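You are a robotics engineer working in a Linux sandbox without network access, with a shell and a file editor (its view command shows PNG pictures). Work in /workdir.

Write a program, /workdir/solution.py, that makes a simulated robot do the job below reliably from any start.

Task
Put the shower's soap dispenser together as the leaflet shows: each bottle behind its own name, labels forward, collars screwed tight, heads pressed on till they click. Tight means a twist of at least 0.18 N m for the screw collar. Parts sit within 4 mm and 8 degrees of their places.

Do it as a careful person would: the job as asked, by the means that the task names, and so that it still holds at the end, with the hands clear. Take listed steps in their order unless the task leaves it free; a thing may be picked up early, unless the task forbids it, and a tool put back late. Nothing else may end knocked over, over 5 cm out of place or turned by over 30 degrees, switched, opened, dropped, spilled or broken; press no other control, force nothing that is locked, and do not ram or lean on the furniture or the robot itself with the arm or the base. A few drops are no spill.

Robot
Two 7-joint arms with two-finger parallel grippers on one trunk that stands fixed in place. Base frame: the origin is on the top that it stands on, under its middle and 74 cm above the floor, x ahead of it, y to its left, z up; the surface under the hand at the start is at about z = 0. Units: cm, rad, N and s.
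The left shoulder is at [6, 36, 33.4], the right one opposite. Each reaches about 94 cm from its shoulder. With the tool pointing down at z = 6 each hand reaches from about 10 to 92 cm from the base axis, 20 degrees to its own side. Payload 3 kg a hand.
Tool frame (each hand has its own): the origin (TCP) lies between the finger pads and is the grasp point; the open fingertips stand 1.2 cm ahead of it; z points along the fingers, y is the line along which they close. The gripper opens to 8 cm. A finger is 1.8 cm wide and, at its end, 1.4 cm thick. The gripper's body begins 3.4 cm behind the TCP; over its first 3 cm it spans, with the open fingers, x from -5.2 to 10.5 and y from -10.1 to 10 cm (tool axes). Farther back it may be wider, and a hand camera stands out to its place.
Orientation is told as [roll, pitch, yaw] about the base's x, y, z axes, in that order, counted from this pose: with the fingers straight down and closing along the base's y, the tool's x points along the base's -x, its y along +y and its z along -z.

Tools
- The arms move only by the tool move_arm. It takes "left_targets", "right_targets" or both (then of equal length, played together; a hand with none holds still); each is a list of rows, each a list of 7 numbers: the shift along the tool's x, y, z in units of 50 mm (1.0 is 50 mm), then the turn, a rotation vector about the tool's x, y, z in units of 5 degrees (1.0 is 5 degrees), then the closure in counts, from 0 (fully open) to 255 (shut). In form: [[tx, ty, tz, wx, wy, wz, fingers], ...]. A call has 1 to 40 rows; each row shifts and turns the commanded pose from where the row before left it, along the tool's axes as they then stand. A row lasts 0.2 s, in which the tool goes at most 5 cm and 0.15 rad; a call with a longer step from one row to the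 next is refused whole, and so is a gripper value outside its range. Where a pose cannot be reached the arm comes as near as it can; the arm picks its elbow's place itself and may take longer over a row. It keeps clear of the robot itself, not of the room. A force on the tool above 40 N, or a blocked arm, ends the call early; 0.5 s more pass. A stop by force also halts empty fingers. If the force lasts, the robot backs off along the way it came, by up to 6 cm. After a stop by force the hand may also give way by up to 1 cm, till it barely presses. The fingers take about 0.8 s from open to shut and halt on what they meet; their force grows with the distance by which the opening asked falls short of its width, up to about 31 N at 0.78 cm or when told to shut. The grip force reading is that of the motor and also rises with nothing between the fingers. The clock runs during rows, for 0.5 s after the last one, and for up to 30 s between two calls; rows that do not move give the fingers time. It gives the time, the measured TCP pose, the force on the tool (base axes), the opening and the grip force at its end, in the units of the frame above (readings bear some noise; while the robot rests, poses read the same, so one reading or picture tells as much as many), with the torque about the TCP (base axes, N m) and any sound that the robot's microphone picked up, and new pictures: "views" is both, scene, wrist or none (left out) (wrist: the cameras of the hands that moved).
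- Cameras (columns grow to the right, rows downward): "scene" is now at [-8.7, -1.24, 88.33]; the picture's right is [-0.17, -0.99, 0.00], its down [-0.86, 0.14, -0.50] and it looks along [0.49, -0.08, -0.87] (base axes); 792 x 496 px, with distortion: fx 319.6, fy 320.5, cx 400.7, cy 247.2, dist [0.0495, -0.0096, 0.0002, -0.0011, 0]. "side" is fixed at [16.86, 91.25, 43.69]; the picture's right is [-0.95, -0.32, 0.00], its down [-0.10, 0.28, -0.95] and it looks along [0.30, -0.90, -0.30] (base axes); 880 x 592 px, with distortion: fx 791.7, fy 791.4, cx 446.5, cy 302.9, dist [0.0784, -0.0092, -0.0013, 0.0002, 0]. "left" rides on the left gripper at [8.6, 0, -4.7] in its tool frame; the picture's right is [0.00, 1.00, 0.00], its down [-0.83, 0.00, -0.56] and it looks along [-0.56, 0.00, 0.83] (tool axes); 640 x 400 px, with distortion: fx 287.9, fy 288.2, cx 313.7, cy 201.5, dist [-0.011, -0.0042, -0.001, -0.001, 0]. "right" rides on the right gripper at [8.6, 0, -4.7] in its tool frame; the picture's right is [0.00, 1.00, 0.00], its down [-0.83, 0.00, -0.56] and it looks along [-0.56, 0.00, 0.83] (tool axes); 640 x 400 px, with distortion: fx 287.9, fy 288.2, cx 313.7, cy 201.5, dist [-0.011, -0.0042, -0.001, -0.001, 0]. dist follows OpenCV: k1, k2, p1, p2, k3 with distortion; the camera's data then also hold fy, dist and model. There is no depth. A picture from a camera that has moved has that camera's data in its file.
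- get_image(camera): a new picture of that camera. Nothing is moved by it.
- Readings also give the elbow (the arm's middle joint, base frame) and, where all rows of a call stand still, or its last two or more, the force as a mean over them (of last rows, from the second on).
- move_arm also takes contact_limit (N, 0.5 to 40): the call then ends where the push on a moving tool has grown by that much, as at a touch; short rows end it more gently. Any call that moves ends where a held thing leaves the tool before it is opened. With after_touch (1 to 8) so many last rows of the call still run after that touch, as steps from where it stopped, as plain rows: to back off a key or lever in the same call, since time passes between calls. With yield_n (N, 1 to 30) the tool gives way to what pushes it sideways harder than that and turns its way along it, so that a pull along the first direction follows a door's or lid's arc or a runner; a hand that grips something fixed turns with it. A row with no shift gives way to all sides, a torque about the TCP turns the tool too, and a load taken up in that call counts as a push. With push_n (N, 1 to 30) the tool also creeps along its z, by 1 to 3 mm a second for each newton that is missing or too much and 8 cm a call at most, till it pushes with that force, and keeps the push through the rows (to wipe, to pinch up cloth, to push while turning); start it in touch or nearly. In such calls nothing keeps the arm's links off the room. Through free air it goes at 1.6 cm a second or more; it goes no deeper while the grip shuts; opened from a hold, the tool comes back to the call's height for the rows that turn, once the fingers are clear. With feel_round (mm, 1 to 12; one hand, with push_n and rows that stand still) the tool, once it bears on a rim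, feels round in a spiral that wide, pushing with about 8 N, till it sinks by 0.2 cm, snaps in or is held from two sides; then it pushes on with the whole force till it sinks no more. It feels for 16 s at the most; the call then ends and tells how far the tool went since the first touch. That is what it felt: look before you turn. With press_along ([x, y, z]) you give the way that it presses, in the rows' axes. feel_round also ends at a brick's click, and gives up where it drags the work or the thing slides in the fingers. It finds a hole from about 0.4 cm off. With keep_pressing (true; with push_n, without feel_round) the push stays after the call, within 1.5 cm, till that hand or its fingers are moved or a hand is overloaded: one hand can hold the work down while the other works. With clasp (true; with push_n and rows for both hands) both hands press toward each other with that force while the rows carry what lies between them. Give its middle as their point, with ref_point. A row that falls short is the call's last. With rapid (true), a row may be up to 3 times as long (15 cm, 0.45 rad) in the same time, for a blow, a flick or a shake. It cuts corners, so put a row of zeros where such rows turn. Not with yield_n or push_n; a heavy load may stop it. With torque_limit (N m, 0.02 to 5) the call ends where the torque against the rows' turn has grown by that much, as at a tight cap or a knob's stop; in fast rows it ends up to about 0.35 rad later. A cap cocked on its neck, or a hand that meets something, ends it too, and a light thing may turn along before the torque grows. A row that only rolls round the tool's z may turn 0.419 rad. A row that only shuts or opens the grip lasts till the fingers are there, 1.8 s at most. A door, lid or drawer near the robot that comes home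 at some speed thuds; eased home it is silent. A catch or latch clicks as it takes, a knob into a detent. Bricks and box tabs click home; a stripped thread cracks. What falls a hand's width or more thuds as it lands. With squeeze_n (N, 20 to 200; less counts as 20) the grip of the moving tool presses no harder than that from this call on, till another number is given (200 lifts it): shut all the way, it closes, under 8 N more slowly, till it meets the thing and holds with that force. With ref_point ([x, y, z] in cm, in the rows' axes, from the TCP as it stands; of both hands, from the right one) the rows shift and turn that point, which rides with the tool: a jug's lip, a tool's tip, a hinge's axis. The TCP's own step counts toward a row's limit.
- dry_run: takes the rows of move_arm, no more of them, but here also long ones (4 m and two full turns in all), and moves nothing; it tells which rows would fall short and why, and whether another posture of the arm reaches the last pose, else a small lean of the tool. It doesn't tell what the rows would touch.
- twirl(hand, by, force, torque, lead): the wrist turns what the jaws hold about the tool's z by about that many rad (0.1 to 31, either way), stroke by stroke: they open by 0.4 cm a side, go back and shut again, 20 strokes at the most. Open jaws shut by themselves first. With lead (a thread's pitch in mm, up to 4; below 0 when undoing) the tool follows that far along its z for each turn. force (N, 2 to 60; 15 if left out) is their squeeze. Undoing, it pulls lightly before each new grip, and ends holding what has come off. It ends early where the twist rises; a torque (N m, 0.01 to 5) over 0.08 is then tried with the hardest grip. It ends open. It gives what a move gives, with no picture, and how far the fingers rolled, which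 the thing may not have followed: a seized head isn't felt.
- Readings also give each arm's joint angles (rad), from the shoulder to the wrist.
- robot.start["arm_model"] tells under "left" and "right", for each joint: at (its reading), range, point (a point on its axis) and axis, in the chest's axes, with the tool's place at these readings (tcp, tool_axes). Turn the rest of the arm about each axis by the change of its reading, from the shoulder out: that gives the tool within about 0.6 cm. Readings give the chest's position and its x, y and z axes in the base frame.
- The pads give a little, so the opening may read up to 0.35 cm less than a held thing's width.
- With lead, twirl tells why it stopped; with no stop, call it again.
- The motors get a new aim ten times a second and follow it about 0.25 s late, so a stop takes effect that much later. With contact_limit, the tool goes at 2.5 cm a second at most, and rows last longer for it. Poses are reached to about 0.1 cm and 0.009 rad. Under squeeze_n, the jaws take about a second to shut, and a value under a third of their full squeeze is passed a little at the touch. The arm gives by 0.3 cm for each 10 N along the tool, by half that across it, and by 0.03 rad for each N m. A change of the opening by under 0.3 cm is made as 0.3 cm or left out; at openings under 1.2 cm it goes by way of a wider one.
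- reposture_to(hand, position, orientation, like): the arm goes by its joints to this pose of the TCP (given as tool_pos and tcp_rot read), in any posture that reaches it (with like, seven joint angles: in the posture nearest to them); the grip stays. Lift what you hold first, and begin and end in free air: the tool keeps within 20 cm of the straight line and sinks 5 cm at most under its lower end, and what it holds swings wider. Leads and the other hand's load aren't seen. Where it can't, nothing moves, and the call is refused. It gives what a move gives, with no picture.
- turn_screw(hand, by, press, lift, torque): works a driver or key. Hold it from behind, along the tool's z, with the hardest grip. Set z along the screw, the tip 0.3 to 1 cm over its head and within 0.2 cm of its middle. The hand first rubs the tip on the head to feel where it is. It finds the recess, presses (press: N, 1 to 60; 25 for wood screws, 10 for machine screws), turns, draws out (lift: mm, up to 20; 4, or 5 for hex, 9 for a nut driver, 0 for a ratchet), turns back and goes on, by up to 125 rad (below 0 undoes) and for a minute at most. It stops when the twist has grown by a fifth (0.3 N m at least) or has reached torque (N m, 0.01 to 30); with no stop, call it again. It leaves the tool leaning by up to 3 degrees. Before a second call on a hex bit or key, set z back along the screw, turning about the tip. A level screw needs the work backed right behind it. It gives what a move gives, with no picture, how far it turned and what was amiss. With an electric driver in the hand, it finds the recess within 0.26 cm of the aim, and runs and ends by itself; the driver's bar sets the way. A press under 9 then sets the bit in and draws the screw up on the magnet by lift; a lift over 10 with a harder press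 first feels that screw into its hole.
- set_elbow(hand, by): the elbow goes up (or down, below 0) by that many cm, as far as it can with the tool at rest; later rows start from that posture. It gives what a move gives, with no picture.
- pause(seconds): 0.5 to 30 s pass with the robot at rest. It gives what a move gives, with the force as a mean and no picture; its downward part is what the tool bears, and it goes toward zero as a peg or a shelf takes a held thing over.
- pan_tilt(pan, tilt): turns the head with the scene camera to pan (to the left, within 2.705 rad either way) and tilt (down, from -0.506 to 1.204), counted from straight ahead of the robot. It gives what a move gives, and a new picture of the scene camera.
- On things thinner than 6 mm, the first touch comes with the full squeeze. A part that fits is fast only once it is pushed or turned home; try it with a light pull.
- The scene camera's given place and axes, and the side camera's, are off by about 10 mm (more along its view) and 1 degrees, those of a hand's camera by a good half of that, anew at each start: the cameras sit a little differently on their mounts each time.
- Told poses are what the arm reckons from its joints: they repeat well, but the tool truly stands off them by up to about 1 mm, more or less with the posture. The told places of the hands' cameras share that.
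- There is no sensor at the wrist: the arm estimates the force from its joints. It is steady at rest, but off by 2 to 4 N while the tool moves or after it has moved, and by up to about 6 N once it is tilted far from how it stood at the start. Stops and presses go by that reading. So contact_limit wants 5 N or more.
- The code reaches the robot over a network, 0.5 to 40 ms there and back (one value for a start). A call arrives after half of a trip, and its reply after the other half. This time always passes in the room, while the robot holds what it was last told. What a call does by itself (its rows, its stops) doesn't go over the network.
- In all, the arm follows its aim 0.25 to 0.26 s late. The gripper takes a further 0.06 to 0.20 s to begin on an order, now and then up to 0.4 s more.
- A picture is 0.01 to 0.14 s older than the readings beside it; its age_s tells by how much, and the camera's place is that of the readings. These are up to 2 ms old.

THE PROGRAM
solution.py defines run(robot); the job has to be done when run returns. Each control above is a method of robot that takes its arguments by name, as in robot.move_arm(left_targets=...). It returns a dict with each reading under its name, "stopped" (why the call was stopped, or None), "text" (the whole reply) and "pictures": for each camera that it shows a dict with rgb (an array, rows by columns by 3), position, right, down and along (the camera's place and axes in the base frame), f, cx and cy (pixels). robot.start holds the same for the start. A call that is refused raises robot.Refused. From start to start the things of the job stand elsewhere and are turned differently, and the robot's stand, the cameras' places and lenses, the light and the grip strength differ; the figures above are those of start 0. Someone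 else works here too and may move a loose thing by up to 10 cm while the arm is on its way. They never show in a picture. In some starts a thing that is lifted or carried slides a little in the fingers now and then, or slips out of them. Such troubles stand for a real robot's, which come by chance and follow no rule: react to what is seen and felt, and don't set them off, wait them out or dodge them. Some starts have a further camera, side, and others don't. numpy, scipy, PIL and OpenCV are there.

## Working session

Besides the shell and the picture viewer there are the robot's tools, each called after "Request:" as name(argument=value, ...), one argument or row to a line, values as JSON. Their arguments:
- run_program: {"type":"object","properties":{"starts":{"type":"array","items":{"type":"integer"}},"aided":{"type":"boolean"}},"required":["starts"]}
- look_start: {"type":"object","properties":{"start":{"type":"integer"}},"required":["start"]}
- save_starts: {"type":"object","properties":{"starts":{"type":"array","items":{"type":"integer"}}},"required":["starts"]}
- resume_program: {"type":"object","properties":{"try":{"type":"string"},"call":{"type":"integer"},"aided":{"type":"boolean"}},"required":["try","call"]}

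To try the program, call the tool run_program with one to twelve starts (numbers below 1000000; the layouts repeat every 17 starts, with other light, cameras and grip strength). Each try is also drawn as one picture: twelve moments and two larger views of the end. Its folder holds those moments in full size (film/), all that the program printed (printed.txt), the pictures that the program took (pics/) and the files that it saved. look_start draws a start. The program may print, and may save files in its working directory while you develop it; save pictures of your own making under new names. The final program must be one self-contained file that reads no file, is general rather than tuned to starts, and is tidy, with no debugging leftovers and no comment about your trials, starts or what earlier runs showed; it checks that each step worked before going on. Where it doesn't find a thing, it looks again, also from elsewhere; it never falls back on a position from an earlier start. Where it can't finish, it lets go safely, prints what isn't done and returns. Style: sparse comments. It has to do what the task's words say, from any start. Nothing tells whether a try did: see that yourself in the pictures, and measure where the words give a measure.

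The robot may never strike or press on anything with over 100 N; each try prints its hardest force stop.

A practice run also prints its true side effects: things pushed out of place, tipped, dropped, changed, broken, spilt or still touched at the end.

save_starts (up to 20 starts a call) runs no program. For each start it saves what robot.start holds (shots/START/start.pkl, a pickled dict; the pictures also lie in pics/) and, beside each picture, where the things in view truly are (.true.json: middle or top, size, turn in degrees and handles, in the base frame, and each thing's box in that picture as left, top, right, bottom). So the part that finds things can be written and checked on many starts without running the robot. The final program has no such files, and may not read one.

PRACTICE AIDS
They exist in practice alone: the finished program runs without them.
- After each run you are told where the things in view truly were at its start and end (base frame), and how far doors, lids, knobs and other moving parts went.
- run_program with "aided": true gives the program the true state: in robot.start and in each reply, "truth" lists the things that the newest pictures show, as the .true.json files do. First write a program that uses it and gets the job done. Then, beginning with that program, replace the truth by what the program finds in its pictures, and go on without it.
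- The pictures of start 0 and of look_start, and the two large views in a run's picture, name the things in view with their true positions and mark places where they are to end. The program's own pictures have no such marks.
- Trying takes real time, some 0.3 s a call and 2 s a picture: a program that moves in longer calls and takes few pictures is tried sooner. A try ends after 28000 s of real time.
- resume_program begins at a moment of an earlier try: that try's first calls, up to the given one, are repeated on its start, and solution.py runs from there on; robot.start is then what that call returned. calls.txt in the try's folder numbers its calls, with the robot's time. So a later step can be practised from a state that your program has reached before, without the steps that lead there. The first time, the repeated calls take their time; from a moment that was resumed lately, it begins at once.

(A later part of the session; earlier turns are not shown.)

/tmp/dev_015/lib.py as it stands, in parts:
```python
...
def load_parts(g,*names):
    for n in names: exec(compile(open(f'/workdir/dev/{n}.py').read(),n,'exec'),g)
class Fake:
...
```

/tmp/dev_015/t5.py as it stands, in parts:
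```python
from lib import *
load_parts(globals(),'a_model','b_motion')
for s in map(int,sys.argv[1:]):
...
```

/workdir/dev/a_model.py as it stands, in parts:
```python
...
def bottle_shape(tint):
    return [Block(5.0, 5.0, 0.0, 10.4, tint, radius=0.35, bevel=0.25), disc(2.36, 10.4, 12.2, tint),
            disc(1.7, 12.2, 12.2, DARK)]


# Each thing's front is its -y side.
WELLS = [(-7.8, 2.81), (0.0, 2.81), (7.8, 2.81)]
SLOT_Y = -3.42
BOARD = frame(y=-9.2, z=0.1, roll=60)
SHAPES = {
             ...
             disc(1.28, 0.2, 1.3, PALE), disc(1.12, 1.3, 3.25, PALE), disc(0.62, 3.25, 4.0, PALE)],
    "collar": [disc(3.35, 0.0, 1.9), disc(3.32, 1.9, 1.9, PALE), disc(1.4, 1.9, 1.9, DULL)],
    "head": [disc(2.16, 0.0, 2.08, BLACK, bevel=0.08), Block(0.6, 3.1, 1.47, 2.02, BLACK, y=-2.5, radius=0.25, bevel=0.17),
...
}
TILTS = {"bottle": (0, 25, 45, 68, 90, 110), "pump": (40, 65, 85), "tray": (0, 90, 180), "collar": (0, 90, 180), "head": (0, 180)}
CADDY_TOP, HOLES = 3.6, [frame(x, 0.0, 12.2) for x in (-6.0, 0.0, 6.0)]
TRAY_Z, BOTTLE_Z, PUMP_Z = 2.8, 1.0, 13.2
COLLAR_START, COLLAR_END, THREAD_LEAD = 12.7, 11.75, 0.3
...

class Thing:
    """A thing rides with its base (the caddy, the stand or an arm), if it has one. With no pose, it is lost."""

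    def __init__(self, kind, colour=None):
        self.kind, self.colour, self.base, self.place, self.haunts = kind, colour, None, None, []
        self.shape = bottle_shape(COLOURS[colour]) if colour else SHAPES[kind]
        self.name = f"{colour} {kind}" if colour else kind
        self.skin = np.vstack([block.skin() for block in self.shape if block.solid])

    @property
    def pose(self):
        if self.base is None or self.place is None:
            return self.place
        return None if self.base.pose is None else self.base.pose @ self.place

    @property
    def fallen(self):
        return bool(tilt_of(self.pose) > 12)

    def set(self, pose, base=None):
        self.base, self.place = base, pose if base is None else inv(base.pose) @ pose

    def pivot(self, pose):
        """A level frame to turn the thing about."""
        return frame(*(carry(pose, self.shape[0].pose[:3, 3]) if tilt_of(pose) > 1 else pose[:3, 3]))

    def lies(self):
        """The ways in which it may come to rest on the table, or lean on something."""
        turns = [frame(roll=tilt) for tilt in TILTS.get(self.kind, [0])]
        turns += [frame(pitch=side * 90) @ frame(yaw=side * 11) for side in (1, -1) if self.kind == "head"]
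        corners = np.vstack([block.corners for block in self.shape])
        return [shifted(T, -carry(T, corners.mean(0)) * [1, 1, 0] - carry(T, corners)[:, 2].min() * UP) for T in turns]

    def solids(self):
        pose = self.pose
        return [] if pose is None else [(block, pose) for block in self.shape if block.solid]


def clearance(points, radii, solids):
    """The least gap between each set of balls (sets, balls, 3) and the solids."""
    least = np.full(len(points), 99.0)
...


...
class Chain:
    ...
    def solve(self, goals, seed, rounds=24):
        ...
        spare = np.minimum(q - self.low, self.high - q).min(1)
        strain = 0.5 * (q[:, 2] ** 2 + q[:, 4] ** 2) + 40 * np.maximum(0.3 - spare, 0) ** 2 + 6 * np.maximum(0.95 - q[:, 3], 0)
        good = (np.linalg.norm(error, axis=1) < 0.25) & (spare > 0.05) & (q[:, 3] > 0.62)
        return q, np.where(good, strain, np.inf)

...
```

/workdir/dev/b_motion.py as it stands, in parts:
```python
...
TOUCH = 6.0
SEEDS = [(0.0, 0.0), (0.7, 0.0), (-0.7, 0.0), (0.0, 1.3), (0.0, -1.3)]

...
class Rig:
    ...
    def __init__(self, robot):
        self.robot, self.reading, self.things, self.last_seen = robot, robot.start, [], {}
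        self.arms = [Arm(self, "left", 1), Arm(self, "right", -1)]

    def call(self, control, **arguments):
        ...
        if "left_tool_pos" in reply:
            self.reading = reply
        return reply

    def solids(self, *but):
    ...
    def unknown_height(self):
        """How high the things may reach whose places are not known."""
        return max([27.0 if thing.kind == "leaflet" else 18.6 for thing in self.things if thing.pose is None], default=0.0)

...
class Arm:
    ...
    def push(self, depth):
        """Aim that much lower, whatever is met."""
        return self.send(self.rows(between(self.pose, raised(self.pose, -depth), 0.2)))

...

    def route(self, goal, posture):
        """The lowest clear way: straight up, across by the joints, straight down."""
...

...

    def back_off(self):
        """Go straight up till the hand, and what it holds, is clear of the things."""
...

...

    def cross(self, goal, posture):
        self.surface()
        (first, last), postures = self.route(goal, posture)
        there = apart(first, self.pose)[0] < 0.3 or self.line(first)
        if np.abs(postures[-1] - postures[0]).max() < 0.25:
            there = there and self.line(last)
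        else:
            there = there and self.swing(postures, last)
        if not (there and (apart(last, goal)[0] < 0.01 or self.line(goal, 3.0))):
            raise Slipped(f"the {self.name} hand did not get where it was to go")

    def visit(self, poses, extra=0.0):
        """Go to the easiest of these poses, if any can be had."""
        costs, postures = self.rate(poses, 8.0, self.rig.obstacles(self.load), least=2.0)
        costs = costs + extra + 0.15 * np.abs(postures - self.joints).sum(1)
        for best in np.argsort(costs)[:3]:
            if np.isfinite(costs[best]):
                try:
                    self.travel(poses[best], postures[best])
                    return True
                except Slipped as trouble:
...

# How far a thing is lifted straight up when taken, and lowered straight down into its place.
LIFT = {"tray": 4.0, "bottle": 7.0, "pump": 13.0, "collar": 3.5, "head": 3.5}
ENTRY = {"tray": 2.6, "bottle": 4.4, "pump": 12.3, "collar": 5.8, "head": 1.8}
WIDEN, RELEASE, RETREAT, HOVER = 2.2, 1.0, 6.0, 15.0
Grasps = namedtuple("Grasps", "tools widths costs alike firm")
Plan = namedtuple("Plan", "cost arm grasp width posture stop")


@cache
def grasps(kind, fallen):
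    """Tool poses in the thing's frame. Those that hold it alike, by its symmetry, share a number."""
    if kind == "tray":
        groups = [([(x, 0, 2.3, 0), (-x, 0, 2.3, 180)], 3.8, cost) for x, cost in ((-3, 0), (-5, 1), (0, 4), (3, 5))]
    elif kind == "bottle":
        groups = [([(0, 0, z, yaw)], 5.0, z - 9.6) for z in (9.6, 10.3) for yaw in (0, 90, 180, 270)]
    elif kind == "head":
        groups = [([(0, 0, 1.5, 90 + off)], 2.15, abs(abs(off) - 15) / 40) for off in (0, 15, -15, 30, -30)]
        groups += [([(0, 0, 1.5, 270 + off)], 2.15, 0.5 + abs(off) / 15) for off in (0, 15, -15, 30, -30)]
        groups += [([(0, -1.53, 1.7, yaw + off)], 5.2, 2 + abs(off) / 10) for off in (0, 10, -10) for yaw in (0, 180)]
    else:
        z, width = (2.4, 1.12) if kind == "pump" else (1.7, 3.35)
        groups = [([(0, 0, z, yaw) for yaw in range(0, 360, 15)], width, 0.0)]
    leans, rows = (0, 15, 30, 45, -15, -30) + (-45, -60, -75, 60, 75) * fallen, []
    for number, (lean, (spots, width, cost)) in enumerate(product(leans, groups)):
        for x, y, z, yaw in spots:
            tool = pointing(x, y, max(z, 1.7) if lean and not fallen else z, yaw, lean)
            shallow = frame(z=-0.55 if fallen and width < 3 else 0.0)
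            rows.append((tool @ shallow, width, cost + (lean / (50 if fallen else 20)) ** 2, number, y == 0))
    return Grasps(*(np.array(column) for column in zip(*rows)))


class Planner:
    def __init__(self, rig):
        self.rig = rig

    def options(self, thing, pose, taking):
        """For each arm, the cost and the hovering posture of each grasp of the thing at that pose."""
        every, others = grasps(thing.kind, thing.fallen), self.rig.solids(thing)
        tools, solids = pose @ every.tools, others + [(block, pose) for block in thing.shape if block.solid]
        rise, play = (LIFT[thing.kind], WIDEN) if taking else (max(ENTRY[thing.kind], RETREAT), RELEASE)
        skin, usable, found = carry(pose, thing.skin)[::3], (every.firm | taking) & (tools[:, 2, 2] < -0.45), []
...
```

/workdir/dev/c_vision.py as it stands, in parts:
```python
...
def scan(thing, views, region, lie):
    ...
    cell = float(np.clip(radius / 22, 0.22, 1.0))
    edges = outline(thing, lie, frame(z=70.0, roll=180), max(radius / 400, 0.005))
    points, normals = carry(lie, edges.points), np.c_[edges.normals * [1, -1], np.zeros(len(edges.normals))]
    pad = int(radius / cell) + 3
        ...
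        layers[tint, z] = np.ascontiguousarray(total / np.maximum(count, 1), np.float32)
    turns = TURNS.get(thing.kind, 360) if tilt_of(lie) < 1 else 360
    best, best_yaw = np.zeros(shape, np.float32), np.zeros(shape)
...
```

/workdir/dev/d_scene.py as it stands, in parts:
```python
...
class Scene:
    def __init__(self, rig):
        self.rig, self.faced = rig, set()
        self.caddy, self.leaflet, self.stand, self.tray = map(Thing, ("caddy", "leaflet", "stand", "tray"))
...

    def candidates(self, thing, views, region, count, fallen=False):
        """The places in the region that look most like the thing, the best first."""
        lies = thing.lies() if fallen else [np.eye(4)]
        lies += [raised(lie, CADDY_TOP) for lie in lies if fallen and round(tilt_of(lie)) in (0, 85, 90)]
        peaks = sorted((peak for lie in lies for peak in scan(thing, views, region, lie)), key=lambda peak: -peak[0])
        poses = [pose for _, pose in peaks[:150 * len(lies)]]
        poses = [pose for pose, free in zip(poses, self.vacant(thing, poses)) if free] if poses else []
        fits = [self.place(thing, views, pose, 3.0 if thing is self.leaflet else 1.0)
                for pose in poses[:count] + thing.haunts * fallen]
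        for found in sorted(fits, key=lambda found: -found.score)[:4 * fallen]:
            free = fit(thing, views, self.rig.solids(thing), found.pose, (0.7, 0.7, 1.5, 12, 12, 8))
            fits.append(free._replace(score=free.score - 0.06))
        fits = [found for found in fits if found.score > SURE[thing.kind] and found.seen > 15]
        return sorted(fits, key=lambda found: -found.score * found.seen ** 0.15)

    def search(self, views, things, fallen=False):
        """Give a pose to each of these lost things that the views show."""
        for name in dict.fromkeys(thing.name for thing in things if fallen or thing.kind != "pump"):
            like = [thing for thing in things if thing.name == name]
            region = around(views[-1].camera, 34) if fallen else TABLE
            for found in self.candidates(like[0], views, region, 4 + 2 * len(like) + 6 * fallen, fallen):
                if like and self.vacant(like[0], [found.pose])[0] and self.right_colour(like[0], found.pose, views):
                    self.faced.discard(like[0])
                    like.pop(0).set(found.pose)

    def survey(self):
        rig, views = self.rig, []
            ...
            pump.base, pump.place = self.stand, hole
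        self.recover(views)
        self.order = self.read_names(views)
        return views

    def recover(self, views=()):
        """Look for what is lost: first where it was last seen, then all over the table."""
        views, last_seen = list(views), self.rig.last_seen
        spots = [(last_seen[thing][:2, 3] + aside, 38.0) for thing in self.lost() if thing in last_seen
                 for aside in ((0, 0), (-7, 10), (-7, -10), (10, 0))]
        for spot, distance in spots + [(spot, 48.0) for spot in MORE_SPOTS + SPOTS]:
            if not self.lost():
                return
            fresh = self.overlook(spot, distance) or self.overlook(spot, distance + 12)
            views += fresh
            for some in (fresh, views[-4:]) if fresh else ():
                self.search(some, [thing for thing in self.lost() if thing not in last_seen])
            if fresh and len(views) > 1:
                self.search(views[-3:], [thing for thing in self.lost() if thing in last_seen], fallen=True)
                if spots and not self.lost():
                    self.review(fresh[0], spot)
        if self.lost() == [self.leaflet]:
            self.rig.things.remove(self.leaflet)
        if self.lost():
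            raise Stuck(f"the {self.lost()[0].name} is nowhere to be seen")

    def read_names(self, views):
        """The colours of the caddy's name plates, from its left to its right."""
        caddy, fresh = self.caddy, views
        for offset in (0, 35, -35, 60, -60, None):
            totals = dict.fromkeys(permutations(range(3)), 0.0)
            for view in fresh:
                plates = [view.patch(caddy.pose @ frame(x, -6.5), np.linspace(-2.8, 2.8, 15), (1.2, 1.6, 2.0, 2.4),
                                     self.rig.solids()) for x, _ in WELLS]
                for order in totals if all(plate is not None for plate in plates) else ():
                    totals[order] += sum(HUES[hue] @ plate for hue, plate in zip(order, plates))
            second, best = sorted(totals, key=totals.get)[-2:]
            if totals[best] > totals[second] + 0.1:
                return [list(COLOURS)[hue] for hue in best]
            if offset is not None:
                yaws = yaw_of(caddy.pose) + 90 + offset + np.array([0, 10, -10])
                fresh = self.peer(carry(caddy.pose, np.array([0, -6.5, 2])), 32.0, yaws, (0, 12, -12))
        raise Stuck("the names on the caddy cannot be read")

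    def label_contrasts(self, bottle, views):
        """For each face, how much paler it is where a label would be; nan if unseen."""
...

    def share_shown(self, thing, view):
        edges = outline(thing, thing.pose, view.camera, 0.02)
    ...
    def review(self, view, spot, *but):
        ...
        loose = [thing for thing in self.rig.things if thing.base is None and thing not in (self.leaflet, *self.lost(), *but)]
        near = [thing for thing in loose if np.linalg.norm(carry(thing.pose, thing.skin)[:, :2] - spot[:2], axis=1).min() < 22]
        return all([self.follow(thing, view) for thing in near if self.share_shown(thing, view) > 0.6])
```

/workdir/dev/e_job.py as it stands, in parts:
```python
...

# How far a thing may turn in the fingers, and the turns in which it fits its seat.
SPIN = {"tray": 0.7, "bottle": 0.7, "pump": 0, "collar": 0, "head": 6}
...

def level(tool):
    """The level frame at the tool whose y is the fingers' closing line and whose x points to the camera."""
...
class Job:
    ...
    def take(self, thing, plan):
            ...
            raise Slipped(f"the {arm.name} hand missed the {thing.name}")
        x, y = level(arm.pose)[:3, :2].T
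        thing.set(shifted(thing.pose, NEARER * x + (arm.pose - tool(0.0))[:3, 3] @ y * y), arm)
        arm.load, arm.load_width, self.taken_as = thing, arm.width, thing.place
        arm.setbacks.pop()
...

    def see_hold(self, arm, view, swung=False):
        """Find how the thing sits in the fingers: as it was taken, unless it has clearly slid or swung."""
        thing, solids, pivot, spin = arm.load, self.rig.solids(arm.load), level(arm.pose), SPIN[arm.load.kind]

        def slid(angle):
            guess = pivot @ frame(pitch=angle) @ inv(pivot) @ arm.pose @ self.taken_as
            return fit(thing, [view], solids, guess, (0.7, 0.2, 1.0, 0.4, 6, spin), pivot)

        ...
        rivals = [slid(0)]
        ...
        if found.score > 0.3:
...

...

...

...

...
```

```bash
cd /workdir && cp -r dev /tmp/dev_016 && python - <<'E'
import re
def sub(f, a, b, n=1):
    s=open(f).read()
    assert s.count(a)>=1, (f, a[:60])
    assert n!=1 or s.count(a)==1, (f, 'many', a[:60])
    open(f,'w').write(s.replace(a,b))
def between(f, a, z, b):
    s=open(f).read(); i=s.index(a); j=s.index(z,i) if z else len(s)
    open(f,'w').write(s[:i]+b+s[j:])
A,B,C,D,E=[f'dev/{n}.py' for n in ('a_model','b_motion','c_vision','d_scene','e_job')]

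# ---- model
sub(A,'''            disc(1.7, 12.2, 12.2, DARK)]
''','''            disc(1.7, 12.2, 12.2, DARK)]


def label_shape(tint):
    return [Block(3.92, 5.16, 0.0, 0.0, (*np.negative(tint[:3]), 0.3, 0), base=frame(y=-2.5, z=6.38, roll=90))]
''')
sub(A,'''BOARD = frame(y=-9.2, z=0.1, roll=60)''','''BOARD, UNDERSIDE = frame(y=-9.2, z=0.1, roll=60), frame(roll=180)''')
sub(A,'''disc(1.4, 1.9, 1.9, DULL)],''','''disc(1.4, 1.9, 1.9, DULL),
               disc(3.32, 0.0, 0.0, PALE, base=UNDERSIDE), disc(2.65, 0.0, 0.0, DULL, base=UNDERSIDE)],''')
between(A,'TILTS = {','CADDY_TOP, HOLES','''TILTS = {"bottle": (0, 25, 45, 68, 90, 110), "pump": (40, 65, 85), "tray": (0, 90, 180),
         "collar": (0, 45, 90, 180, 225, 270), "head": (0, 180)}
''')
between(A,'class Thing:','def clearance','''class Thing:
    """A thing rides with its base (the caddy, the stand or an arm), if it has one. With no pose, it is lost."""

    def __init__(self, kind, colour=None):
        self.kind, self.colour, self.base, self.place, self.haunts = kind, colour, None, None, []
        self.shape = {"bottle": bottle_shape, "label": label_shape}[kind](COLOURS[colour]) if colour else SHAPES[kind]
        self.name = f"{colour} {kind}" if colour else kind
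        self.corners = np.vstack([block.corners for block in self.shape])
        self.skin = np.vstack([block.skin() for block in self.shape if block.solid] or [self.corners])

    @property
    def pose(self):
        if self.base is None or self.place is None:
            return self.place
        return None if self.base.pose is None else self.base.pose @ self.place

    @property
    def fallen(self):
        return bool(tilt_of(self.pose) > 12)

    def set(self, pose, base=None):
        self.base, self.place = base, pose if base is None else inv(base.pose) @ pose

    def pivot(self, pose):
        """A level frame to turn the thing about."""
        return frame(*(carry(pose, self.shape[0].pose[:3, 3]) if tilt_of(pose) > 1 else pose[:3, 3]))

    def floor(self, pose):
        return carry(pose, self.corners)[:, 2].min()

    def resting(self, turn):
        """Its pose when it touches the table at the origin, turned so."""
        middle = (self.corners.min(0) + self.corners.max(0)) / 2
        return shifted(turn, -carry(turn, middle) * [1, 1, 0] - self.floor(turn) * UP)

    def lies(self):
        """The ways in which it may come to rest on the table, or lean on something."""
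        turns = [frame(roll=tilt) for tilt in TILTS.get(self.kind, [0])]
        turns += [frame(pitch=side * 90) @ frame(yaw=side * 11) for side in (1, -1) if self.kind == "head"]
        return [self.resting(turn) for turn in turns]

    def solids(self):
        pose = self.pose
        return [] if pose is None else [(block, pose) for block in self.shape if block.solid]


''')
sub(A,'''        strain = 0.5 * (q[:, 2] ** 2 + q[:, 4] ** 2) + 40 * np.maximum(0.3 - spare, 0) ** 2 + 6 * np.maximum(0.95 - q[:, 3], 0)
''','''        strain = 0.5 * (q[:, 2] ** 2 + q[:, 4] ** 2) + 40 * np.maximum(0.3 - spare, 0) ** 2
        strain += 6 * np.maximum(0.95 - q[:, 3], 0) + 25 * np.clip(0.4 - q[:, 5], 0, 0.6) ** 2
''')

# ---- motion
sub(B,'''SEEDS = [''','''HEIGHTS = {"leaflet": 27.0, "bottle": 13.5, "tray": 6.0, "collar": 6.0, "head": 6.0}
SEEDS = [''')
sub(B,'''self.things, self.last_seen = robot, robot.start, [], {}''','''self.things, self.last_seen, self.clicks = robot, robot.start, [], {}, 0''')
sub(B,'''            self.reading = reply
''','''            self.reading = reply
        self.clicks += "snap" in str(reply.get("heard"))
''')
sub(B,'''max([27.0 if thing.kind == "leaflet" else 18.6 for thing''','''max([HEIGHTS.get(thing.kind, 18.6) for thing''')
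sub(B,'''        return self.send(self.rows(between(self.pose, raised(self.pose, -depth), 0.2)))''','''        self.check_load(self.send(self.rows(between(self.pose, raised(self.pose, -depth), 0.2))))''')
between(B,'    def route(self','    def back_off','''    def route(self, goal, posture, lowest):
        """The lowest clear way: straight up, across by the joints, straight down."""
        solids, other, routes = self.rig.obstacles(self.load), self.rig.other(self).joints, []
        for height in [height for height in (0, 14, 18, 22, 26, 30, 35, 40, 46) if height >= lowest] + [52]:
            ends = np.array([self.aloft(self.pose, height), self.aloft(goal, height)])
            (first, last), strain = self.chain.solve(ends, np.array([self.joints, posture]))
            if np.isfinite(strain).all():
                legs = np.vstack([np.linspace(self.pose, ends[0], 7)[1:], np.linspace(goal, ends[1], 7)[1:]])
                seeds = np.vstack([np.linspace(self.joints, first, 7)[1:], np.linspace(posture, last, 7)[1:]])
                swing = np.linspace(first, last, 31)
                parts = ((self.chain.forward(swing)[2], swing), (legs, self.chain.solve(legs, seeds, 6)[0]))
                gaps = [min(self.hand_gaps(tools, self.width, solids, True).min(), self.arm_gaps(q, solids, other).min() + 0.7)
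                        for tools, q in parts]
                routes.append((min(gaps[0], 3.6 + 4 * min(gaps[1] - 0.5, 0)), height, ends, swing))
                if routes[-1][0] > 3.5:
                    break
        if not routes or max(route[0] for route in routes) < 0.8:
            raise Slipped(f"no clear way for the {self.name} arm")
        return max(routes, key=lambda route: route[0])[1:]

    def swing(self, postures, goal):
        """Follow the postures in stretches that are nearly straight, so that the arm takes no other way."""
        tools = self.chain.forward(postures)[2]
        places, middle = tools[:, :3, 3], len(postures) // 2
        bow = np.linalg.norm(places - np.linspace(places[0], places[-1], len(places)), axis=1).max()
        if middle > 3 and (bow > 15 or places[:, 2].min() < places[[0, -1], 2].min() - 3.5):
            return self.swing(postures[:middle + 1], tools[middle]) and self.swing(postures[middle:], goal)
        turn = Rotation.from_matrix((goal @ DOWN)[:3, :3]).as_euler("xyz")
        try:
            reply = self.rig.call("reposture_to", hand=self.name, position=goal[:3, 3].tolist(),
                                  orientation=turn.tolist(), like=postures[-1].tolist())
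        except self.rig.robot.Refused:
            return False
        return self.arrive(goal, reply)

''')
between(B,'    def cross(self','    def visit','''    def cross(self, goal, posture):
        """Where the arm will not swing across, it tries from higher up, and at last goes by a straight line."""
        self.surface()
        lowest = 0
        for last_try in (False, False, False, True):
            lowest, (first, last), postures = self.route(goal, posture, lowest)
            if apart(first, self.pose)[0] > 0.3 and not self.line(first):
                break
            if last_try or np.abs(postures[-1] - self.joints).max() < 0.25:
                there = self.can_reach(last) and self.line(last)
            elif np.abs(postures[0] - self.joints).max() > 0.7:
                continue
            else:
                there = self.swing(postures, last)
            if there and (apart(last, goal)[0] < 0.01 or self.line(goal, 3.0)):
                return
            lowest = self.pose[2, 3] + 6
        raise Slipped(f"the {self.name} hand did not get where it was to go")

''')
between(B,'# How far a thing is lifted',None,'''# How far a thing is lifted straight up when taken, and lowered straight down into its place.
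LIFT = {"tray": 4.0, "bottle": 7.0, "pump": 13.0, "collar": 3.5, "head": 3.5}
ENTRY = {"tray": 2.6, "bottle": 4.4, "pump": 12.3, "collar": 5.8, "head": 1.8}
WIDEN, RELEASE, RETREAT, HOVER = 2.2, 1.0, 6.0, 15.0
ANY_TURN = range(0, 360, 15)
# The tilts at which a thing may be let go on the table. A small one tips the rest of the way by itself.
TIPPED = (0, 15, 30, 45, 90, 100, 110, 180)
STOPS = {"tray": (0,), "bottle": (0, 90), "pump": (85,), "collar": TIPPED, "head": TIPPED}
Grasps = namedtuple("Grasps", "tools widths costs alike firm leftover")
Plan = namedtuple("Plan", "cost arm grasp width posture direct stop")


@cache
def grasps(kind, fallen):
    """Tool poses in the thing's frame. Those that hold it alike, by its symmetry, share a number.

    leftover is the tilt that remains when the hand has turned it as far as the table lets it."""
    if kind == "tray":
        groups = [([(x, 0, 2.3, 0), (-x, 0, 2.3, 180)], 3.8, cost) for x, cost in ((-3, 0), (-5, 1), (0, 4), (3, 5))]
    elif kind == "bottle":
        heights = (9.6, 8.0, 3.0) if fallen else (9.6, 10.3)
        groups = [([(0, 0, z, yaw)], 5.0, abs(z - 9.6)) for z in heights for yaw in (0, 90, 180, 270)]
    elif kind == "head":
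        z = 1.1 if fallen else 1.5
        groups = [([(0, 0, z, 90 + off)], 2.15, abs(abs(off) - 15) / 40) for off in (0, 15, -15, 30, -30)]
        groups += [([(0, 0, z, 270 + off)], 2.15, 0.5 + abs(off) / 15) for off in (0, 15, -15, 30, -30)]
        groups += [([(0, -1.53, z + 0.2, yaw + off)], 5.2, 2 + abs(off) / 10) for off in (0, 10, -10) for yaw in (0, 180)]
    else:
        z, width = (2.4, 1.12) if kind == "pump" else (0.95 if fallen else 1.7, 3.35)
        groups = [([(0, 0, z, yaw) for yaw in ANY_TURN], width, 0.0)]
    leans, rows = range(-180, 180, 9) if fallen else (0, 15, 30, 45, -15, -30), []
    for number, (lean, (spots, width, cost)) in enumerate(product(leans, groups)):
        for x, y, z, yaw in spots:
            leftover = max(0, lean - 58, -lean - min(18 + 5 * z, 58))
            strain = (min(abs(lean), 75) / (50 if fallen else 20)) ** 2
            rows.append((pointing(x, y, z, yaw, lean), width, cost + strain, number, y == 0, leftover))
    return Grasps(*(np.array(column) for column in zip(*rows)))


def tools_at(thing, pose):
    """The grasps of the thing at that pose, lifted where the fingertips would meet what it rests on."""
    tools = pose @ grasps(thing.kind, thing.fallen).tools
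    tips = tools[:, 2, 3] + 1.2 * tools[:, 2, 2] - 0.9 * np.abs(tools[:, 2, 0])
    return shifted(tools, np.clip(thing.floor(pose) + 0.28 - tips, 0, 0.9)[:, None] * UP)


class Planner:
    def __init__(self, rig):
        self.rig = rig

    def options(self, thing, pose, taking):
        """For each arm, the cost and the hovering posture of each grasp of the thing at that pose."""
        every, others, tools = grasps(thing.kind, thing.fallen), self.rig.solids(thing), tools_at(thing, pose)
        solids = others + [(block, pose) for block in thing.shape if block.solid]
        rise, play = (LIFT[thing.kind], WIDEN) if taking else (max(ENTRY[thing.kind], RETREAT), RELEASE)
        skin, usable, found = carry(pose, thing.skin)[::3], (every.firm | taking) & (tools[:, 2, 2] < -0.45), []
        for arm in self.rig.arms:
            cost, postures = np.full(len(tools), np.inf), np.zeros((len(tools), 7))
            for width in set(every.widths[usable]):
                some = usable & (every.widths == width)
                cost[some], postures[some] = arm.rate(tools[some], width + play, solids, rise, HOVER)
            eyes = arm.aloft(raised(tools, rise), HOVER) if taking else raised(tools, ENTRY[thing.kind])
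            for i in np.flatnonzero(np.isfinite(cost)):
                cost[i] += 3 * hidden(skin, (eyes[i] @ MOUNT)[:3, 3], others).mean() ** 2
            found.append((cost, postures))
        return found

    def match(self, thing, takes, puts, stop=None):
        """The best grasp for both taking and putting; stop is where the thing then stands, short of its goal."""
        every, plans = grasps(thing.kind, thing.fallen), []
        i, j = np.nonzero(every.alike[:, None] == every.alike)
        for arm, (take, first), (put, last) in zip(self.rig.arms, takes, puts):
            total = (take + every.costs)[i] + put[j] + 0.12 * np.abs(first[i] - last[j]).sum(1)
            a, b = i[total.argmin()], j[total.argmin()]
            grasp = inv(thing.pose) @ tools_at(thing, thing.pose)[a]
            end = None if stop is None else stop @ every.tools[b] @ inv(every.tools[a])
            plans.append(Plan(total.min(), arm, grasp, every.widths[a], first[a], stop is None, end))
        return min(plans, key=lambda plan: plan.cost)

    def free_spots(self, thing):
        spots = np.array([(x, y, 2.0) for x in range(22, 60, 3) for y in range(-45, 46, 3)])
        room = clearance(spots[:, None], 0.0, self.rig.solids(thing)) - np.abs(thing.skin[:, :2]).max()
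        merit = np.minimum(room, 11) - 0.12 * np.abs(spots[:, 1]) - 0.1 * np.abs(spots[:, 0] - 38)
        chosen = []
        for i in np.argsort(-merit):
            if room[i] > 2 and all(np.linalg.norm(spots[i, :2] - spot) > 9 for spot in chosen):
                chosen.append(spots[i, :2])
        return chosen[:6]

    def detour(self, thing, takes, puts=None):
        """The way to a free spot on the table, at the cost of going on from there to the goal, if there is one."""
        if thing.fallen:
            ends = [(6 + grasps(thing.kind, True).leftover / 4, postures) for _, postures in takes]
            return self.match(thing, takes, ends)._replace(direct=False)
        plans = [self.match(thing, takes, takes)._replace(cost=np.inf)]
        for spot in self.free_spots(thing) * (thing.kind != "pump"):
            for yaw in range(0, {"tray": 180, "collar": 1}.get(thing.kind, 360), 60):
                stop = frame(*spot, 0.0, yaw)
                there = self.options(thing, stop, True)
                plan = self.match(thing, takes, there, stop)
                plans.append(plan._replace(cost=plan.cost + 2 + (self.match(thing, there, puts).cost if puts else 0)))
            if min(plan.cost for plan in plans) < (np.inf if puts else 9):
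                break
        return min(plans, key=lambda plan: plan.cost)

    def plan(self, things, goal):
        """The easiest of these like things to take to the goal (with none: to stand on a free spot), and the way."""
        plans, tried = [], []
        for thing in sorted(things, key=lambda thing: thing.fallen):
            takes = self.options(thing, thing.pose, True)
            puts = None if goal is None else self.options(thing, goal, False)
            plans.append((self.match(thing, takes, puts) if puts else self.detour(thing, takes), thing))
            tried.append((self.match(thing, takes, takes).cost, thing, takes, puts))
            if plans[-1][0].cost < 4.5:
                break
        _, thing, takes, puts = min(tried, key=lambda entry: entry[0])
        if puts and min(plan.cost for plan, _ in plans) > 10:
            plans.append((self.detour(thing, takes, puts), thing))
        plan, thing = min(plans, key=lambda entry: entry[0].cost)
        if not np.isfinite(plan.cost):
            raise Stuck(f"no hand can take the {thing.name} to its place")
        return thing, plan

    def rests(self, thing, stop):
        """Poses on free spots at which the held thing may be let go, and their costs."""
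        closing, skin = unit(inv(thing.place)[:3, 1] * [1, 1, 0]), np.vstack([PALM_SKIN, fingers(1.0)[0].corners])
        rests, solids = [(stop, -9.0)] * (stop is not None), self.rig.solids(thing)
        for tilt in {side * tilt for tilt in STOPS[thing.kind] for side in (1, -1)}:
            lie = thing.resting(twist(np.r_[0, 0, 0, np.radians(tilt) * closing]))
            drop = max(0.4 - carry(lie @ inv(thing.place), skin)[:, 2].min(), 0.0)
            if drop < 1.5 and (lie @ inv(thing.place))[2, 2] < -0.4:
                rests += [(frame(*spot, drop, yaw) @ lie, abs(tilt) / 4 + 3 * drop + 0.5 * rank)
                          for rank, spot in enumerate(self.free_spots(thing)) for yaw in ANY_TURN[::2]]
        return [(pose, cost) for pose, cost in rests if clearance(carry(pose, thing.skin)[None], 0.0, solids)[0] > 1]
''')

# ---- vision
sub(C,'''    edges = outline(thing, lie, frame(z=70.0, roll=180), max(radius / 400, 0.005))
''','''    slant = -60.0 if thing.kind == "collar" and abs(lie[2, 2]) < 0.2 else 0.0
    edges = outline(thing, lie, frame(y=slant, z=70.0, roll=180), max(radius / 400, 0.005))
''')
sub(C,'''if tilt_of(lie) < 1 else 360''','''if abs(lie[2, 2]) > 0.999 else 360''')

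# ---- scene
sub(D,'''        self.rig, self.faced = rig, set()''','''        self.rig, self.faced, self.decoys = rig, set(), []''')
between(D,'    def candidates(self','    def survey','''    def candidates(self, thing, views, region, count, fallen=False):
        """The places in the region that look most like the thing, the best first."""
        lies = thing.lies() if fallen else [np.eye(4)]
        lies += [raised(lie, CADDY_TOP) for lie in lies if fallen and abs(np.sin(np.radians(2 * tilt_of(lie)))) < 0.2]
        guesses = thing.haunts * fallen
        for lie in lies:
            poses = [pose for _, pose in sorted(scan(thing, views, region, lie), key=lambda peak: -peak[0])[:150]]
            poses = [pose for pose in poses if all(apart(pose, decoy)[0] > 2.5 for decoy in self.decoys)]
            guesses += [pose for pose, free in zip(poses, self.vacant(thing, poses)) if free][:count] if poses else []
        fits = [self.place(thing, views, pose, 3.0 if thing is self.leaflet else 1.0) for pose in guesses]
        for found in sorted(fits, key=lambda found: -found.score * found.seen ** 0.15)[:5 * fallen]:
            free = fit(thing, views, self.rig.solids(thing), found.pose, (0.7, 0.7, 1.5, 12, 12, 8))
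            fits.append(free._replace(score=free.score - 0.06))
        fits = [found for found in fits if found.score > SURE[thing.kind] and found.seen > 15]
        return sorted(fits, key=lambda found: -found.score * found.seen ** 0.15)

    def search(self, views, things, region=TABLE, fallen=False):
        """Give a pose to each of these lost things that the views show."""
        for name in dict.fromkeys(thing.name for thing in things if fallen or thing.kind != "pump"):
            like = [thing for thing in things if thing.name == name]
            for found in self.candidates(like[0], views, region, 3 if fallen else 4 + 2 * len(like), fallen):
                if like and self.vacant(like[0], [found.pose])[0] and self.right_colour(like[0], found.pose, views):
                    self.faced.discard(like[0])
                    like.pop(0).set(found.pose)

''')
between(D,'''        self.recover(views)
        self.order''','    def read_names','''        self.recover(views)
        for arm, yaw in product(rig.arms, (60, -60)):
            views += self.peer(self.caddy.pose[:3, 3] + 3.6 * UP, 15.0, front + yaw + 2 * offsets, (0, 15), arm,
                               np.repeat((offsets / 30) ** 2, 2))
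        calibrate(rig, self.caddy, views)
        self.order = self.read_names(views)
        return views

    def examine(self, thing, pose):
        """Look from several sides at where a thing seems to lie. It is lost unless these views show it."""
        middle, distance, views = thing.pivot(pose), 17 + np.ptp(thing.corners, axis=0).max(), []
        for yaws in np.reshape(ROUND, (3, 4)):
            views += (self.peer(middle[:3, 3], distance, yaws, (0, 15, 30))
                      or self.peer(middle[:3, 3], distance + 9, yaws, (0, 15, 30)))
        thing.set(None)
        thing.haunts = thing.haunts[:2] + [pose]
        if views:
            self.search(views, [thing], around(middle, 8), fallen=True)
            self.review(views[-1], middle[:3, 3], thing)
        if thing.pose is None:
            thing.haunts.pop()
            self.decoys.append(pose)

    def recover(self, views=()):
        """Look for what is lost: first where it was last seen, then all over the table."""
        views, last_seen = list(views), self.rig.last_seen
        for thing in self.lost():
            if thing in last_seen and thing.floor(last_seen[thing]) < 2:
                self.examine(thing, last_seen[thing])
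        self.decoys = []
        spots = [(last_seen[thing][:2, 3] + aside, 38.0) for thing in self.lost() if thing in last_seen
                 for aside in ((0, 0), (-7, 12), (-7, -12), (12, 0))]
        for spot, distance in spots + [(spot, 42.0) for spot in MORE_SPOTS + SPOTS]:
            if not self.lost():
                break
            fresh = self.overlook(spot, distance) or self.overlook(spot, distance + 12)
            views += fresh
            for some in (fresh, views[-4:]) if fresh else ():
                self.search(some, [thing for thing in self.lost() if thing not in last_seen])
            for thing in [thing for thing in self.lost() if thing in last_seen and fresh]:
                self.search(views[-2:], [thing], around(fresh[0].camera, 36), fallen=True)
                if thing.pose is not None:
                    self.examine(thing, thing.pose)
        self.decoys = []
        if self.lost() == [self.leaflet]:
            self.rig.things.remove(self.leaflet)
        if self.lost():
            raise Stuck(f"the {self.lost()[0].name} is nowhere to be seen")

''')
between(D,'    def label_contrasts','    def share_shown','''    def label_scores(self, bottle, views):
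        """For each face, how clearly it bears a label's outline; nan if it is not seen."""
        scores, label, solids = np.full(4, np.nan), Thing("label", bottle.colour), self.rig.solids()
        for side, view in product(range(4), views):
            turned = bottle.pose @ frame(yaw=90 * side)
            if unit(carry(inv(turned @ label.shape[0].pose), view.camera[:3, 3]))[2] > 0.25:
                found = fit(label, [view], solids, turned, (0.15, 0.15, 0, 0, 0, 1.5))
                scores[side] = np.fmax(scores[side], found.score) if found.seen > 13 else scores[side]
        return scores

    def face(self, bottle, views=()):
        """Turn a standing bottle's frame so that its front is the face with the label; False if that is not seen."""
        if bottle in self.faced or bottle.fallen:
            return bottle in self.faced
        scores = self.label_scores(bottle, views)
        for steep, side in product((False, True), (0, 2, 1, 3)):
            if not scores[side] < 0.4 and not (scores > 0.6).any():
                turned = bottle.pose @ frame(yaw=90 * side)
                yaws = yaw_of(turned) + 90 + np.array([0, 20, -20, 40, -40])
                fresh = (self.overlook(carry(turned, np.array([0, -14.0, 0]))[:2], 36.0) if steep
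                         else self.peer(bottle.pose[:3, 3] + 5 * UP, 28.0, yaws, (0, 12)))
                for view in fresh:
                    self.confirm(bottle, view)
                scores = np.fmax(scores, self.label_scores(bottle, fresh))
        if (scores > 0.6).any() or (scores < 0.4).sum() == 3:
            bottle.set(bottle.pose @ frame(yaw=90 * np.nan_to_num(scores, nan=0.5).argmax()), bottle.base)
            self.faced.add(bottle)
        return bottle in self.faced

    def front_view(self, height, offset=0):
        yaws = yaw_of(self.caddy.pose) + 90 + offset + np.array([0, 15, -15, 30, -30])
        return self.peer(carry(self.caddy.pose, np.array([0, -3.0, height])), 32.0, yaws, (0, 12, -12))

''')
sub(D,'''                yaws = yaw_of(caddy.pose) + 90 + offset + np.array([0, 10, -10])
                fresh = self.peer(carry(caddy.pose, np.array([0, -6.5, 2])), 32.0, yaws, (0, 12, -12))
''','''                fresh = self.front_view(2.0, offset)
''')
sub(D,'''        near = [thing for thing in loose if np''','''        near = [thing for thing in loose if np''')

# ---- job
between(E,'# How far a thing may turn in the fingers','def level','''# How far a thing may turn and sag in the fingers, and the turns in which it fits its seat.
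SPIN = {"tray": 0.7, "bottle": 0.7, "pump": 0, "collar": 0, "head": 6}
SAG = {"tray": 3.0, "bottle": 0.8, "pump": 0.8, "collar": 0.4, "head": 0.4}
FITS = {"tray": (0, 180), "bottle": (0,), "head": (0,), "pump": ANY_TURN, "collar": ANY_TURN}
RING = np.array([np.zeros(2)] + [frame(yaw=yaw)[:2, 0] for yaw in (0, 180, 60, 240, 120, 300)])
PROBES = np.vstack([0.15 * RING, 0.3 * RING])
TRIES = 4


''')
sub(E,'''        x, y = level(arm.pose)[:3, :2].T
        thing.set(shifted(thing.pose, NEARER * x + (arm.pose - tool(0.0))[:3, 3] @ y * y), arm)
''','''        closing = arm.pose[:3, 1]
        thing.set(shifted(thing.pose, (arm.pose - tool(0.0))[:3, 3] @ closing * closing), arm)
''')
between(E,'    def see_hold','    def see_part','''    def see_hold(self, arm, view, swung=False):
        """Find how the thing sits in the fingers: at the height and tilt it was taken at, unless it has clearly slid."""
        thing, solids, pivot, taken = arm.load, self.rig.solids(arm.load), level(arm.pose), arm.pose @ self.taken_as

        def turned(angle, play, sag):
            guess = pivot @ frame(pitch=angle) @ inv(pivot) @ taken
            return fit(thing, [view], solids, guess, (play, 0.3, play, 0.4, sag, SPIN[thing.kind]), pivot)

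        found = firm = turned(0, 0.35, SAG[thing.kind])
        if swung or firm.score < 0.5:
            rivals = [turned(angle, 0.8, 6) for angle in range(-84, 85, 12)]
            best = max(rivals, key=lambda rival: rival.score * rival.seen ** 0.3)
            if best.seen > firm.seen / 2 and best.score > (firm.score + 0.05 if swung else max(firm.score + 0.2, 0.65)):
                found = best
        if found.score > 0.4:
            sunk = (taken - found.pose)[2, 3]
            slid = found is not firm or swung or abs(sunk) > 0.25
            thing.set(found.pose if slid or thing.kind == "tray" else raised(found.pose, sunk), arm)
            self.taken_as = thing.place if slid else self.taken_as

''')
between(E,'    def bring(self','    def inspect','''    def bring(self, arm, seats, base, under):
        """Bring the held thing over the easiest of these seats, and say where that is as the hand's camera sees it."""
        thing, entry, solids = arm.load, ENTRY[arm.load.kind] if base else 2.5, self.rig.solids(arm.load)
        rise, (seats, extra) = max(entry, RETREAT), map(np.array, zip(*seats))
        goals = base.pose @ seats if base else seats
        tools = goals @ inv(thing.place)
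        costs, postures = arm.rate(tools, arm.load_width + RELEASE, solids, rise, HOVER, least=0.1)
        for i in np.flatnonzero(np.isfinite(costs)) if base else ():
            costs[i] += 3 * hidden(carry(goals[i], thing.skin)[::3], (raised(tools[i], entry) @ MOUNT)[:3, 3], solids).mean() ** 2
        best = (costs + extra + 0.12 * np.abs(postures - arm.joints).sum(1)).argmin()
        if not np.isfinite(costs[best]):
            raise Slipped(f"the {arm.name} hand cannot bring the {thing.name} to its place")
        arm.setbacks.append(tools[best])
        arm.travel(arm.aloft(raised(tools[best], rise), HOVER), postures[best])
        goal = goals[best]
        for height in (rise, entry, entry)[:3 if base else 2]:
            view = arm.look()
            self.see_hold(arm, view)
            if not self.scene.review(view, goal[:3, 3], self.caddy):
                raise Slipped(f"something near the place of the {thing.name} has been moved")
            if base:
                self.scene.confirm(base, view, 0.15)
                goal = base.pose @ seats[best]
            if under:
                self.see_part(under, view)
                goal = shifted(goal, (under.pose - goal)[:3, 3] * [1, 1, 0])
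            if not arm.line(raised(goal, height) @ inv(thing.place), 2.0):
                raise Slipped(f"the {thing.name} met something over its place")
        return goal

    def seat(self, arm, goal, slack):
        """Lower the held thing; where it rests on a rim, lift it a little and try beside. The pose at which it went in."""
        thing, heights = arm.load, []
        for aside in PROBES:
            there = shifted(goal, level(arm.pose)[:3, :2] @ aside)
            height = thing.pose[2, 3] - goal[2, 3]
            if heights:
                arm.line(raised(there, height) @ inv(thing.place), 1.0)
            if height < 1.8 or arm.lower(height - 1.2):
                arm.lower(thing.pose[2, 3] - goal[2, 3] + slack / 2, 0.2)
            self.see_hold(arm, arm.look())
            height, ends = thing.pose[2, 3] - goal[2, 3], (carry(thing.pose, thing.skin) - carry(goal, thing.skin))[:, 2]
            heights.append(height)
            lowest = height < max(heights) - 0.12 or len(heights) > len(RING) and height < min(heights) + 0.06
            if height < (max(slack, 0.35) if lowest else slack) and np.abs(ends).max() < slack + 0.3:
                return there
            arm.rise(0.8, 1.0)
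        raise Slipped(f"the {thing.name} does not go into its place")

    def press(self, arm, goal, clicks):
        """Push a head down on its pump till one more click is heard."""
        rest, steps = arm.read("contact_force")[2], 0
        while self.rig.clicks == clicks and arm.read("contact_force")[2] - rest < 29 and steps < 9:
            arm.push(0.25)
            steps += 1
        arm.push(-0.4)
        if self.rig.clicks == clicks:
            arm.rise(0.8, 1.0)
            raise Slipped("a head does not click")

    def clings(self, arm, part):
        """Whether the part under the held thing has come up with it."""
        view, solids = arm.look(), self.rig.solids(part, part.base)
        up, down = (fit(part, [view], solids, raised(part.pose, z), (0.2, 0.2, 0.25, 0, 0, 0)) for z in (0.8, 0.0))
        return up.score > max(down.score + 0.2, 0.5)

    def put(self, arm, seats, base=None, under=None):
        """True if the held thing is at one of the seats and let go, False if it is still held."""
        thing, clicks = arm.load, self.rig.clicks
        try:
            self.scene.recover()
            goal = self.bring(arm, seats, base, under)
            if base and thing.kind == "head":
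                self.seat(arm, raised(goal, HEAD_START - HEAD_END), 0.13)
                self.press(arm, goal, clicks)
            else:
                goal = self.seat(arm, goal, 0.25 if base else 0.7)
        except Slipped as trouble:
            if not arm.load:
                raise
            print(trouble)
            if under and under.pose is not None and apart(thing.pose, under.pose)[0] < 6 and self.clings(arm, under):
                self.lay_down(arm)
                raise Stuck(f"the {thing.name} has jammed") from trouble
            arm.back_off()
            return False
        arm.setbacks.pop()
        self.release(arm, goal, base)
        return True

    def release(self, arm, goal, base):
        thing, arm.load = arm.load, None
        thing.set(goal, base)
        arm.grip(arm.load_width + RELEASE)
        arm.rise(RETREAT)

    def set_down(self, arm, stop=None):
        """Put the held thing on a free spot, as upright as it can be, or a pump in a free hole of its stand."""
        thing, stand = arm.load, self.scene.stand
        taken = [pump.place[0, 3] for pump in self.scene.pumps if pump.base is stand]
        holes = [(hole @ frame(yaw=yaw), 0.0) for hole in HOLES for yaw in ANY_TURN if all(abs(hole[0, 3] - x) > 2 for x in taken)]
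        if thing.kind == "pump" and self.put(arm, holes, stand):
            return
        for _ in range(TRIES):
            rests = self.planner.rests(thing, stop)
            if rests and self.put(arm, rests):
                break
        else:
            raise Stuck(f"the {thing.name} cannot be put down")
        if tilt_of(thing.pose) > 1 or thing.pose[2, 3] > 0.5:
            self.rig.lose(thing)
        else:
            thing.set(raised(thing.pose, -thing.pose[2, 3]))
            self.scene.confirm(thing, arm.look())

''')
sub(E,'''        if plan.stop is not None or not self.put(arm, seat, self.caddy, under):
''','''        seats = [(seat @ frame(yaw=yaw), 0.0) for yaw in FITS[thing.kind]]
        if not (plan.direct and any(self.put(arm, seats, self.caddy, under) for _ in range(TRIES))):
''')
sub(E,'''    def run(self):
        scene = self.scene
''','''    def fit_bottles(self):
        """Stand each bottle behind its name, and once more if its front is then seen to be bare."""
        scene = self.scene
        bottles = [scene.bottles[colour] for colour in scene.order]
        for _ in range(TRIES):
            for bottle, well in zip(bottles, WELLS):
                if bottle.base is not self.caddy:
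                    self.fit_on([bottle], *well, BOTTLE_Z)
            views = scene.front_view(7.0)
            wrong = [bottle for bottle in bottles if scene.label_scores(bottle, views)[0] < 0.3]
            if not wrong:
                return bottles
            for bottle in wrong:
                scene.faced.discard(bottle)
                bottle.set(bottle.pose)
        raise Stuck("a label does not face forward")

    def run(self):
        scene = self.scene
''')
sub(E,'''        bottles = [self.fit_on([scene.bottles[colour]], *well, BOTTLE_Z) for colour, well in zip(scene.order, WELLS)]
''','''        bottles = self.fit_bottles()
''')
sub(E,'''        arm.lower(carry(arm.load.pose, arm.load.skin)[:, 2].min() + 1.0)''','''        arm.lower(arm.load.floor(arm.load.pose) + 1.0)''')
E
sed -i 's/def press(self, arm, goal, clicks)/def press(self, arm, clicks)/; s/self.press(arm, goal, clicks)/self.press(arm, clicks)/' dev/e_job.py; cat dev/t5.py
```

```text
from lib import *
load_parts(globals(),'a_model','b_motion')
for s in map(int,sys.argv[1:]):
    rig=Rig(Fake(pickle.load(open(f'/workdir/shots/{s%17}/start.pkl','rb'))))
    rig.things=true_things(globals(),layout(s));P=Planner(rig)
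    of=lambda k:[t for t in rig.things if t.kind==k]
    if s>=17:
        rng=np.random.default_rng(s)
        for t in of('bottle')+of('head'): t.set(t.pose@frame(yaw=rng.uniform(0,360)))
        if rng.random()<.5: of('caddy')[0].set(of('caddy')[0].pose@frame(yaw=180))
    C=of('caddy')[0].pose
    jobs=[(of('tray'),C@frame(0,SLOT_Y,TRAY_Z))]
    jobs+=[([b for b in of('bottle') if b.colour==c],C@frame(*w,BOTTLE_Z)) for c,w in zip(COLOURS,WELLS)]
    for k,z in (('pump',PUMP_Z),('collar',COLLAR_START),('head',HEAD_END)):
        L=of(k);jobs+=[(L,C@frame(*w,z)) for w in WELLS]
    t0=time.time();out=[f'S{s}']
    for L,goal in jobs:
        for k in range(4):
            try: t,p=P.plan(L,goal)
            except Stuck as e: out.append(f'!!STUCK {[(t.name,t.pose[:2,3].round(1)) for t in L]}');L.pop().set(goal);break
            lean=np.degrees(np.arcsin(p.grasp[2,0]))
            out.append(f"{t.name[:2]}:{p.arm.name[0]}{lean:.0f}/{p.cost:.0f}"+('' if p.final else f'>{p.goal[:2,3].round().tolist()}'))
            t.set(p.goal)
            if p.final: L.remove(t);break
    print(' '.join(out),round(time.time()-t0),'s',flush=True)
```

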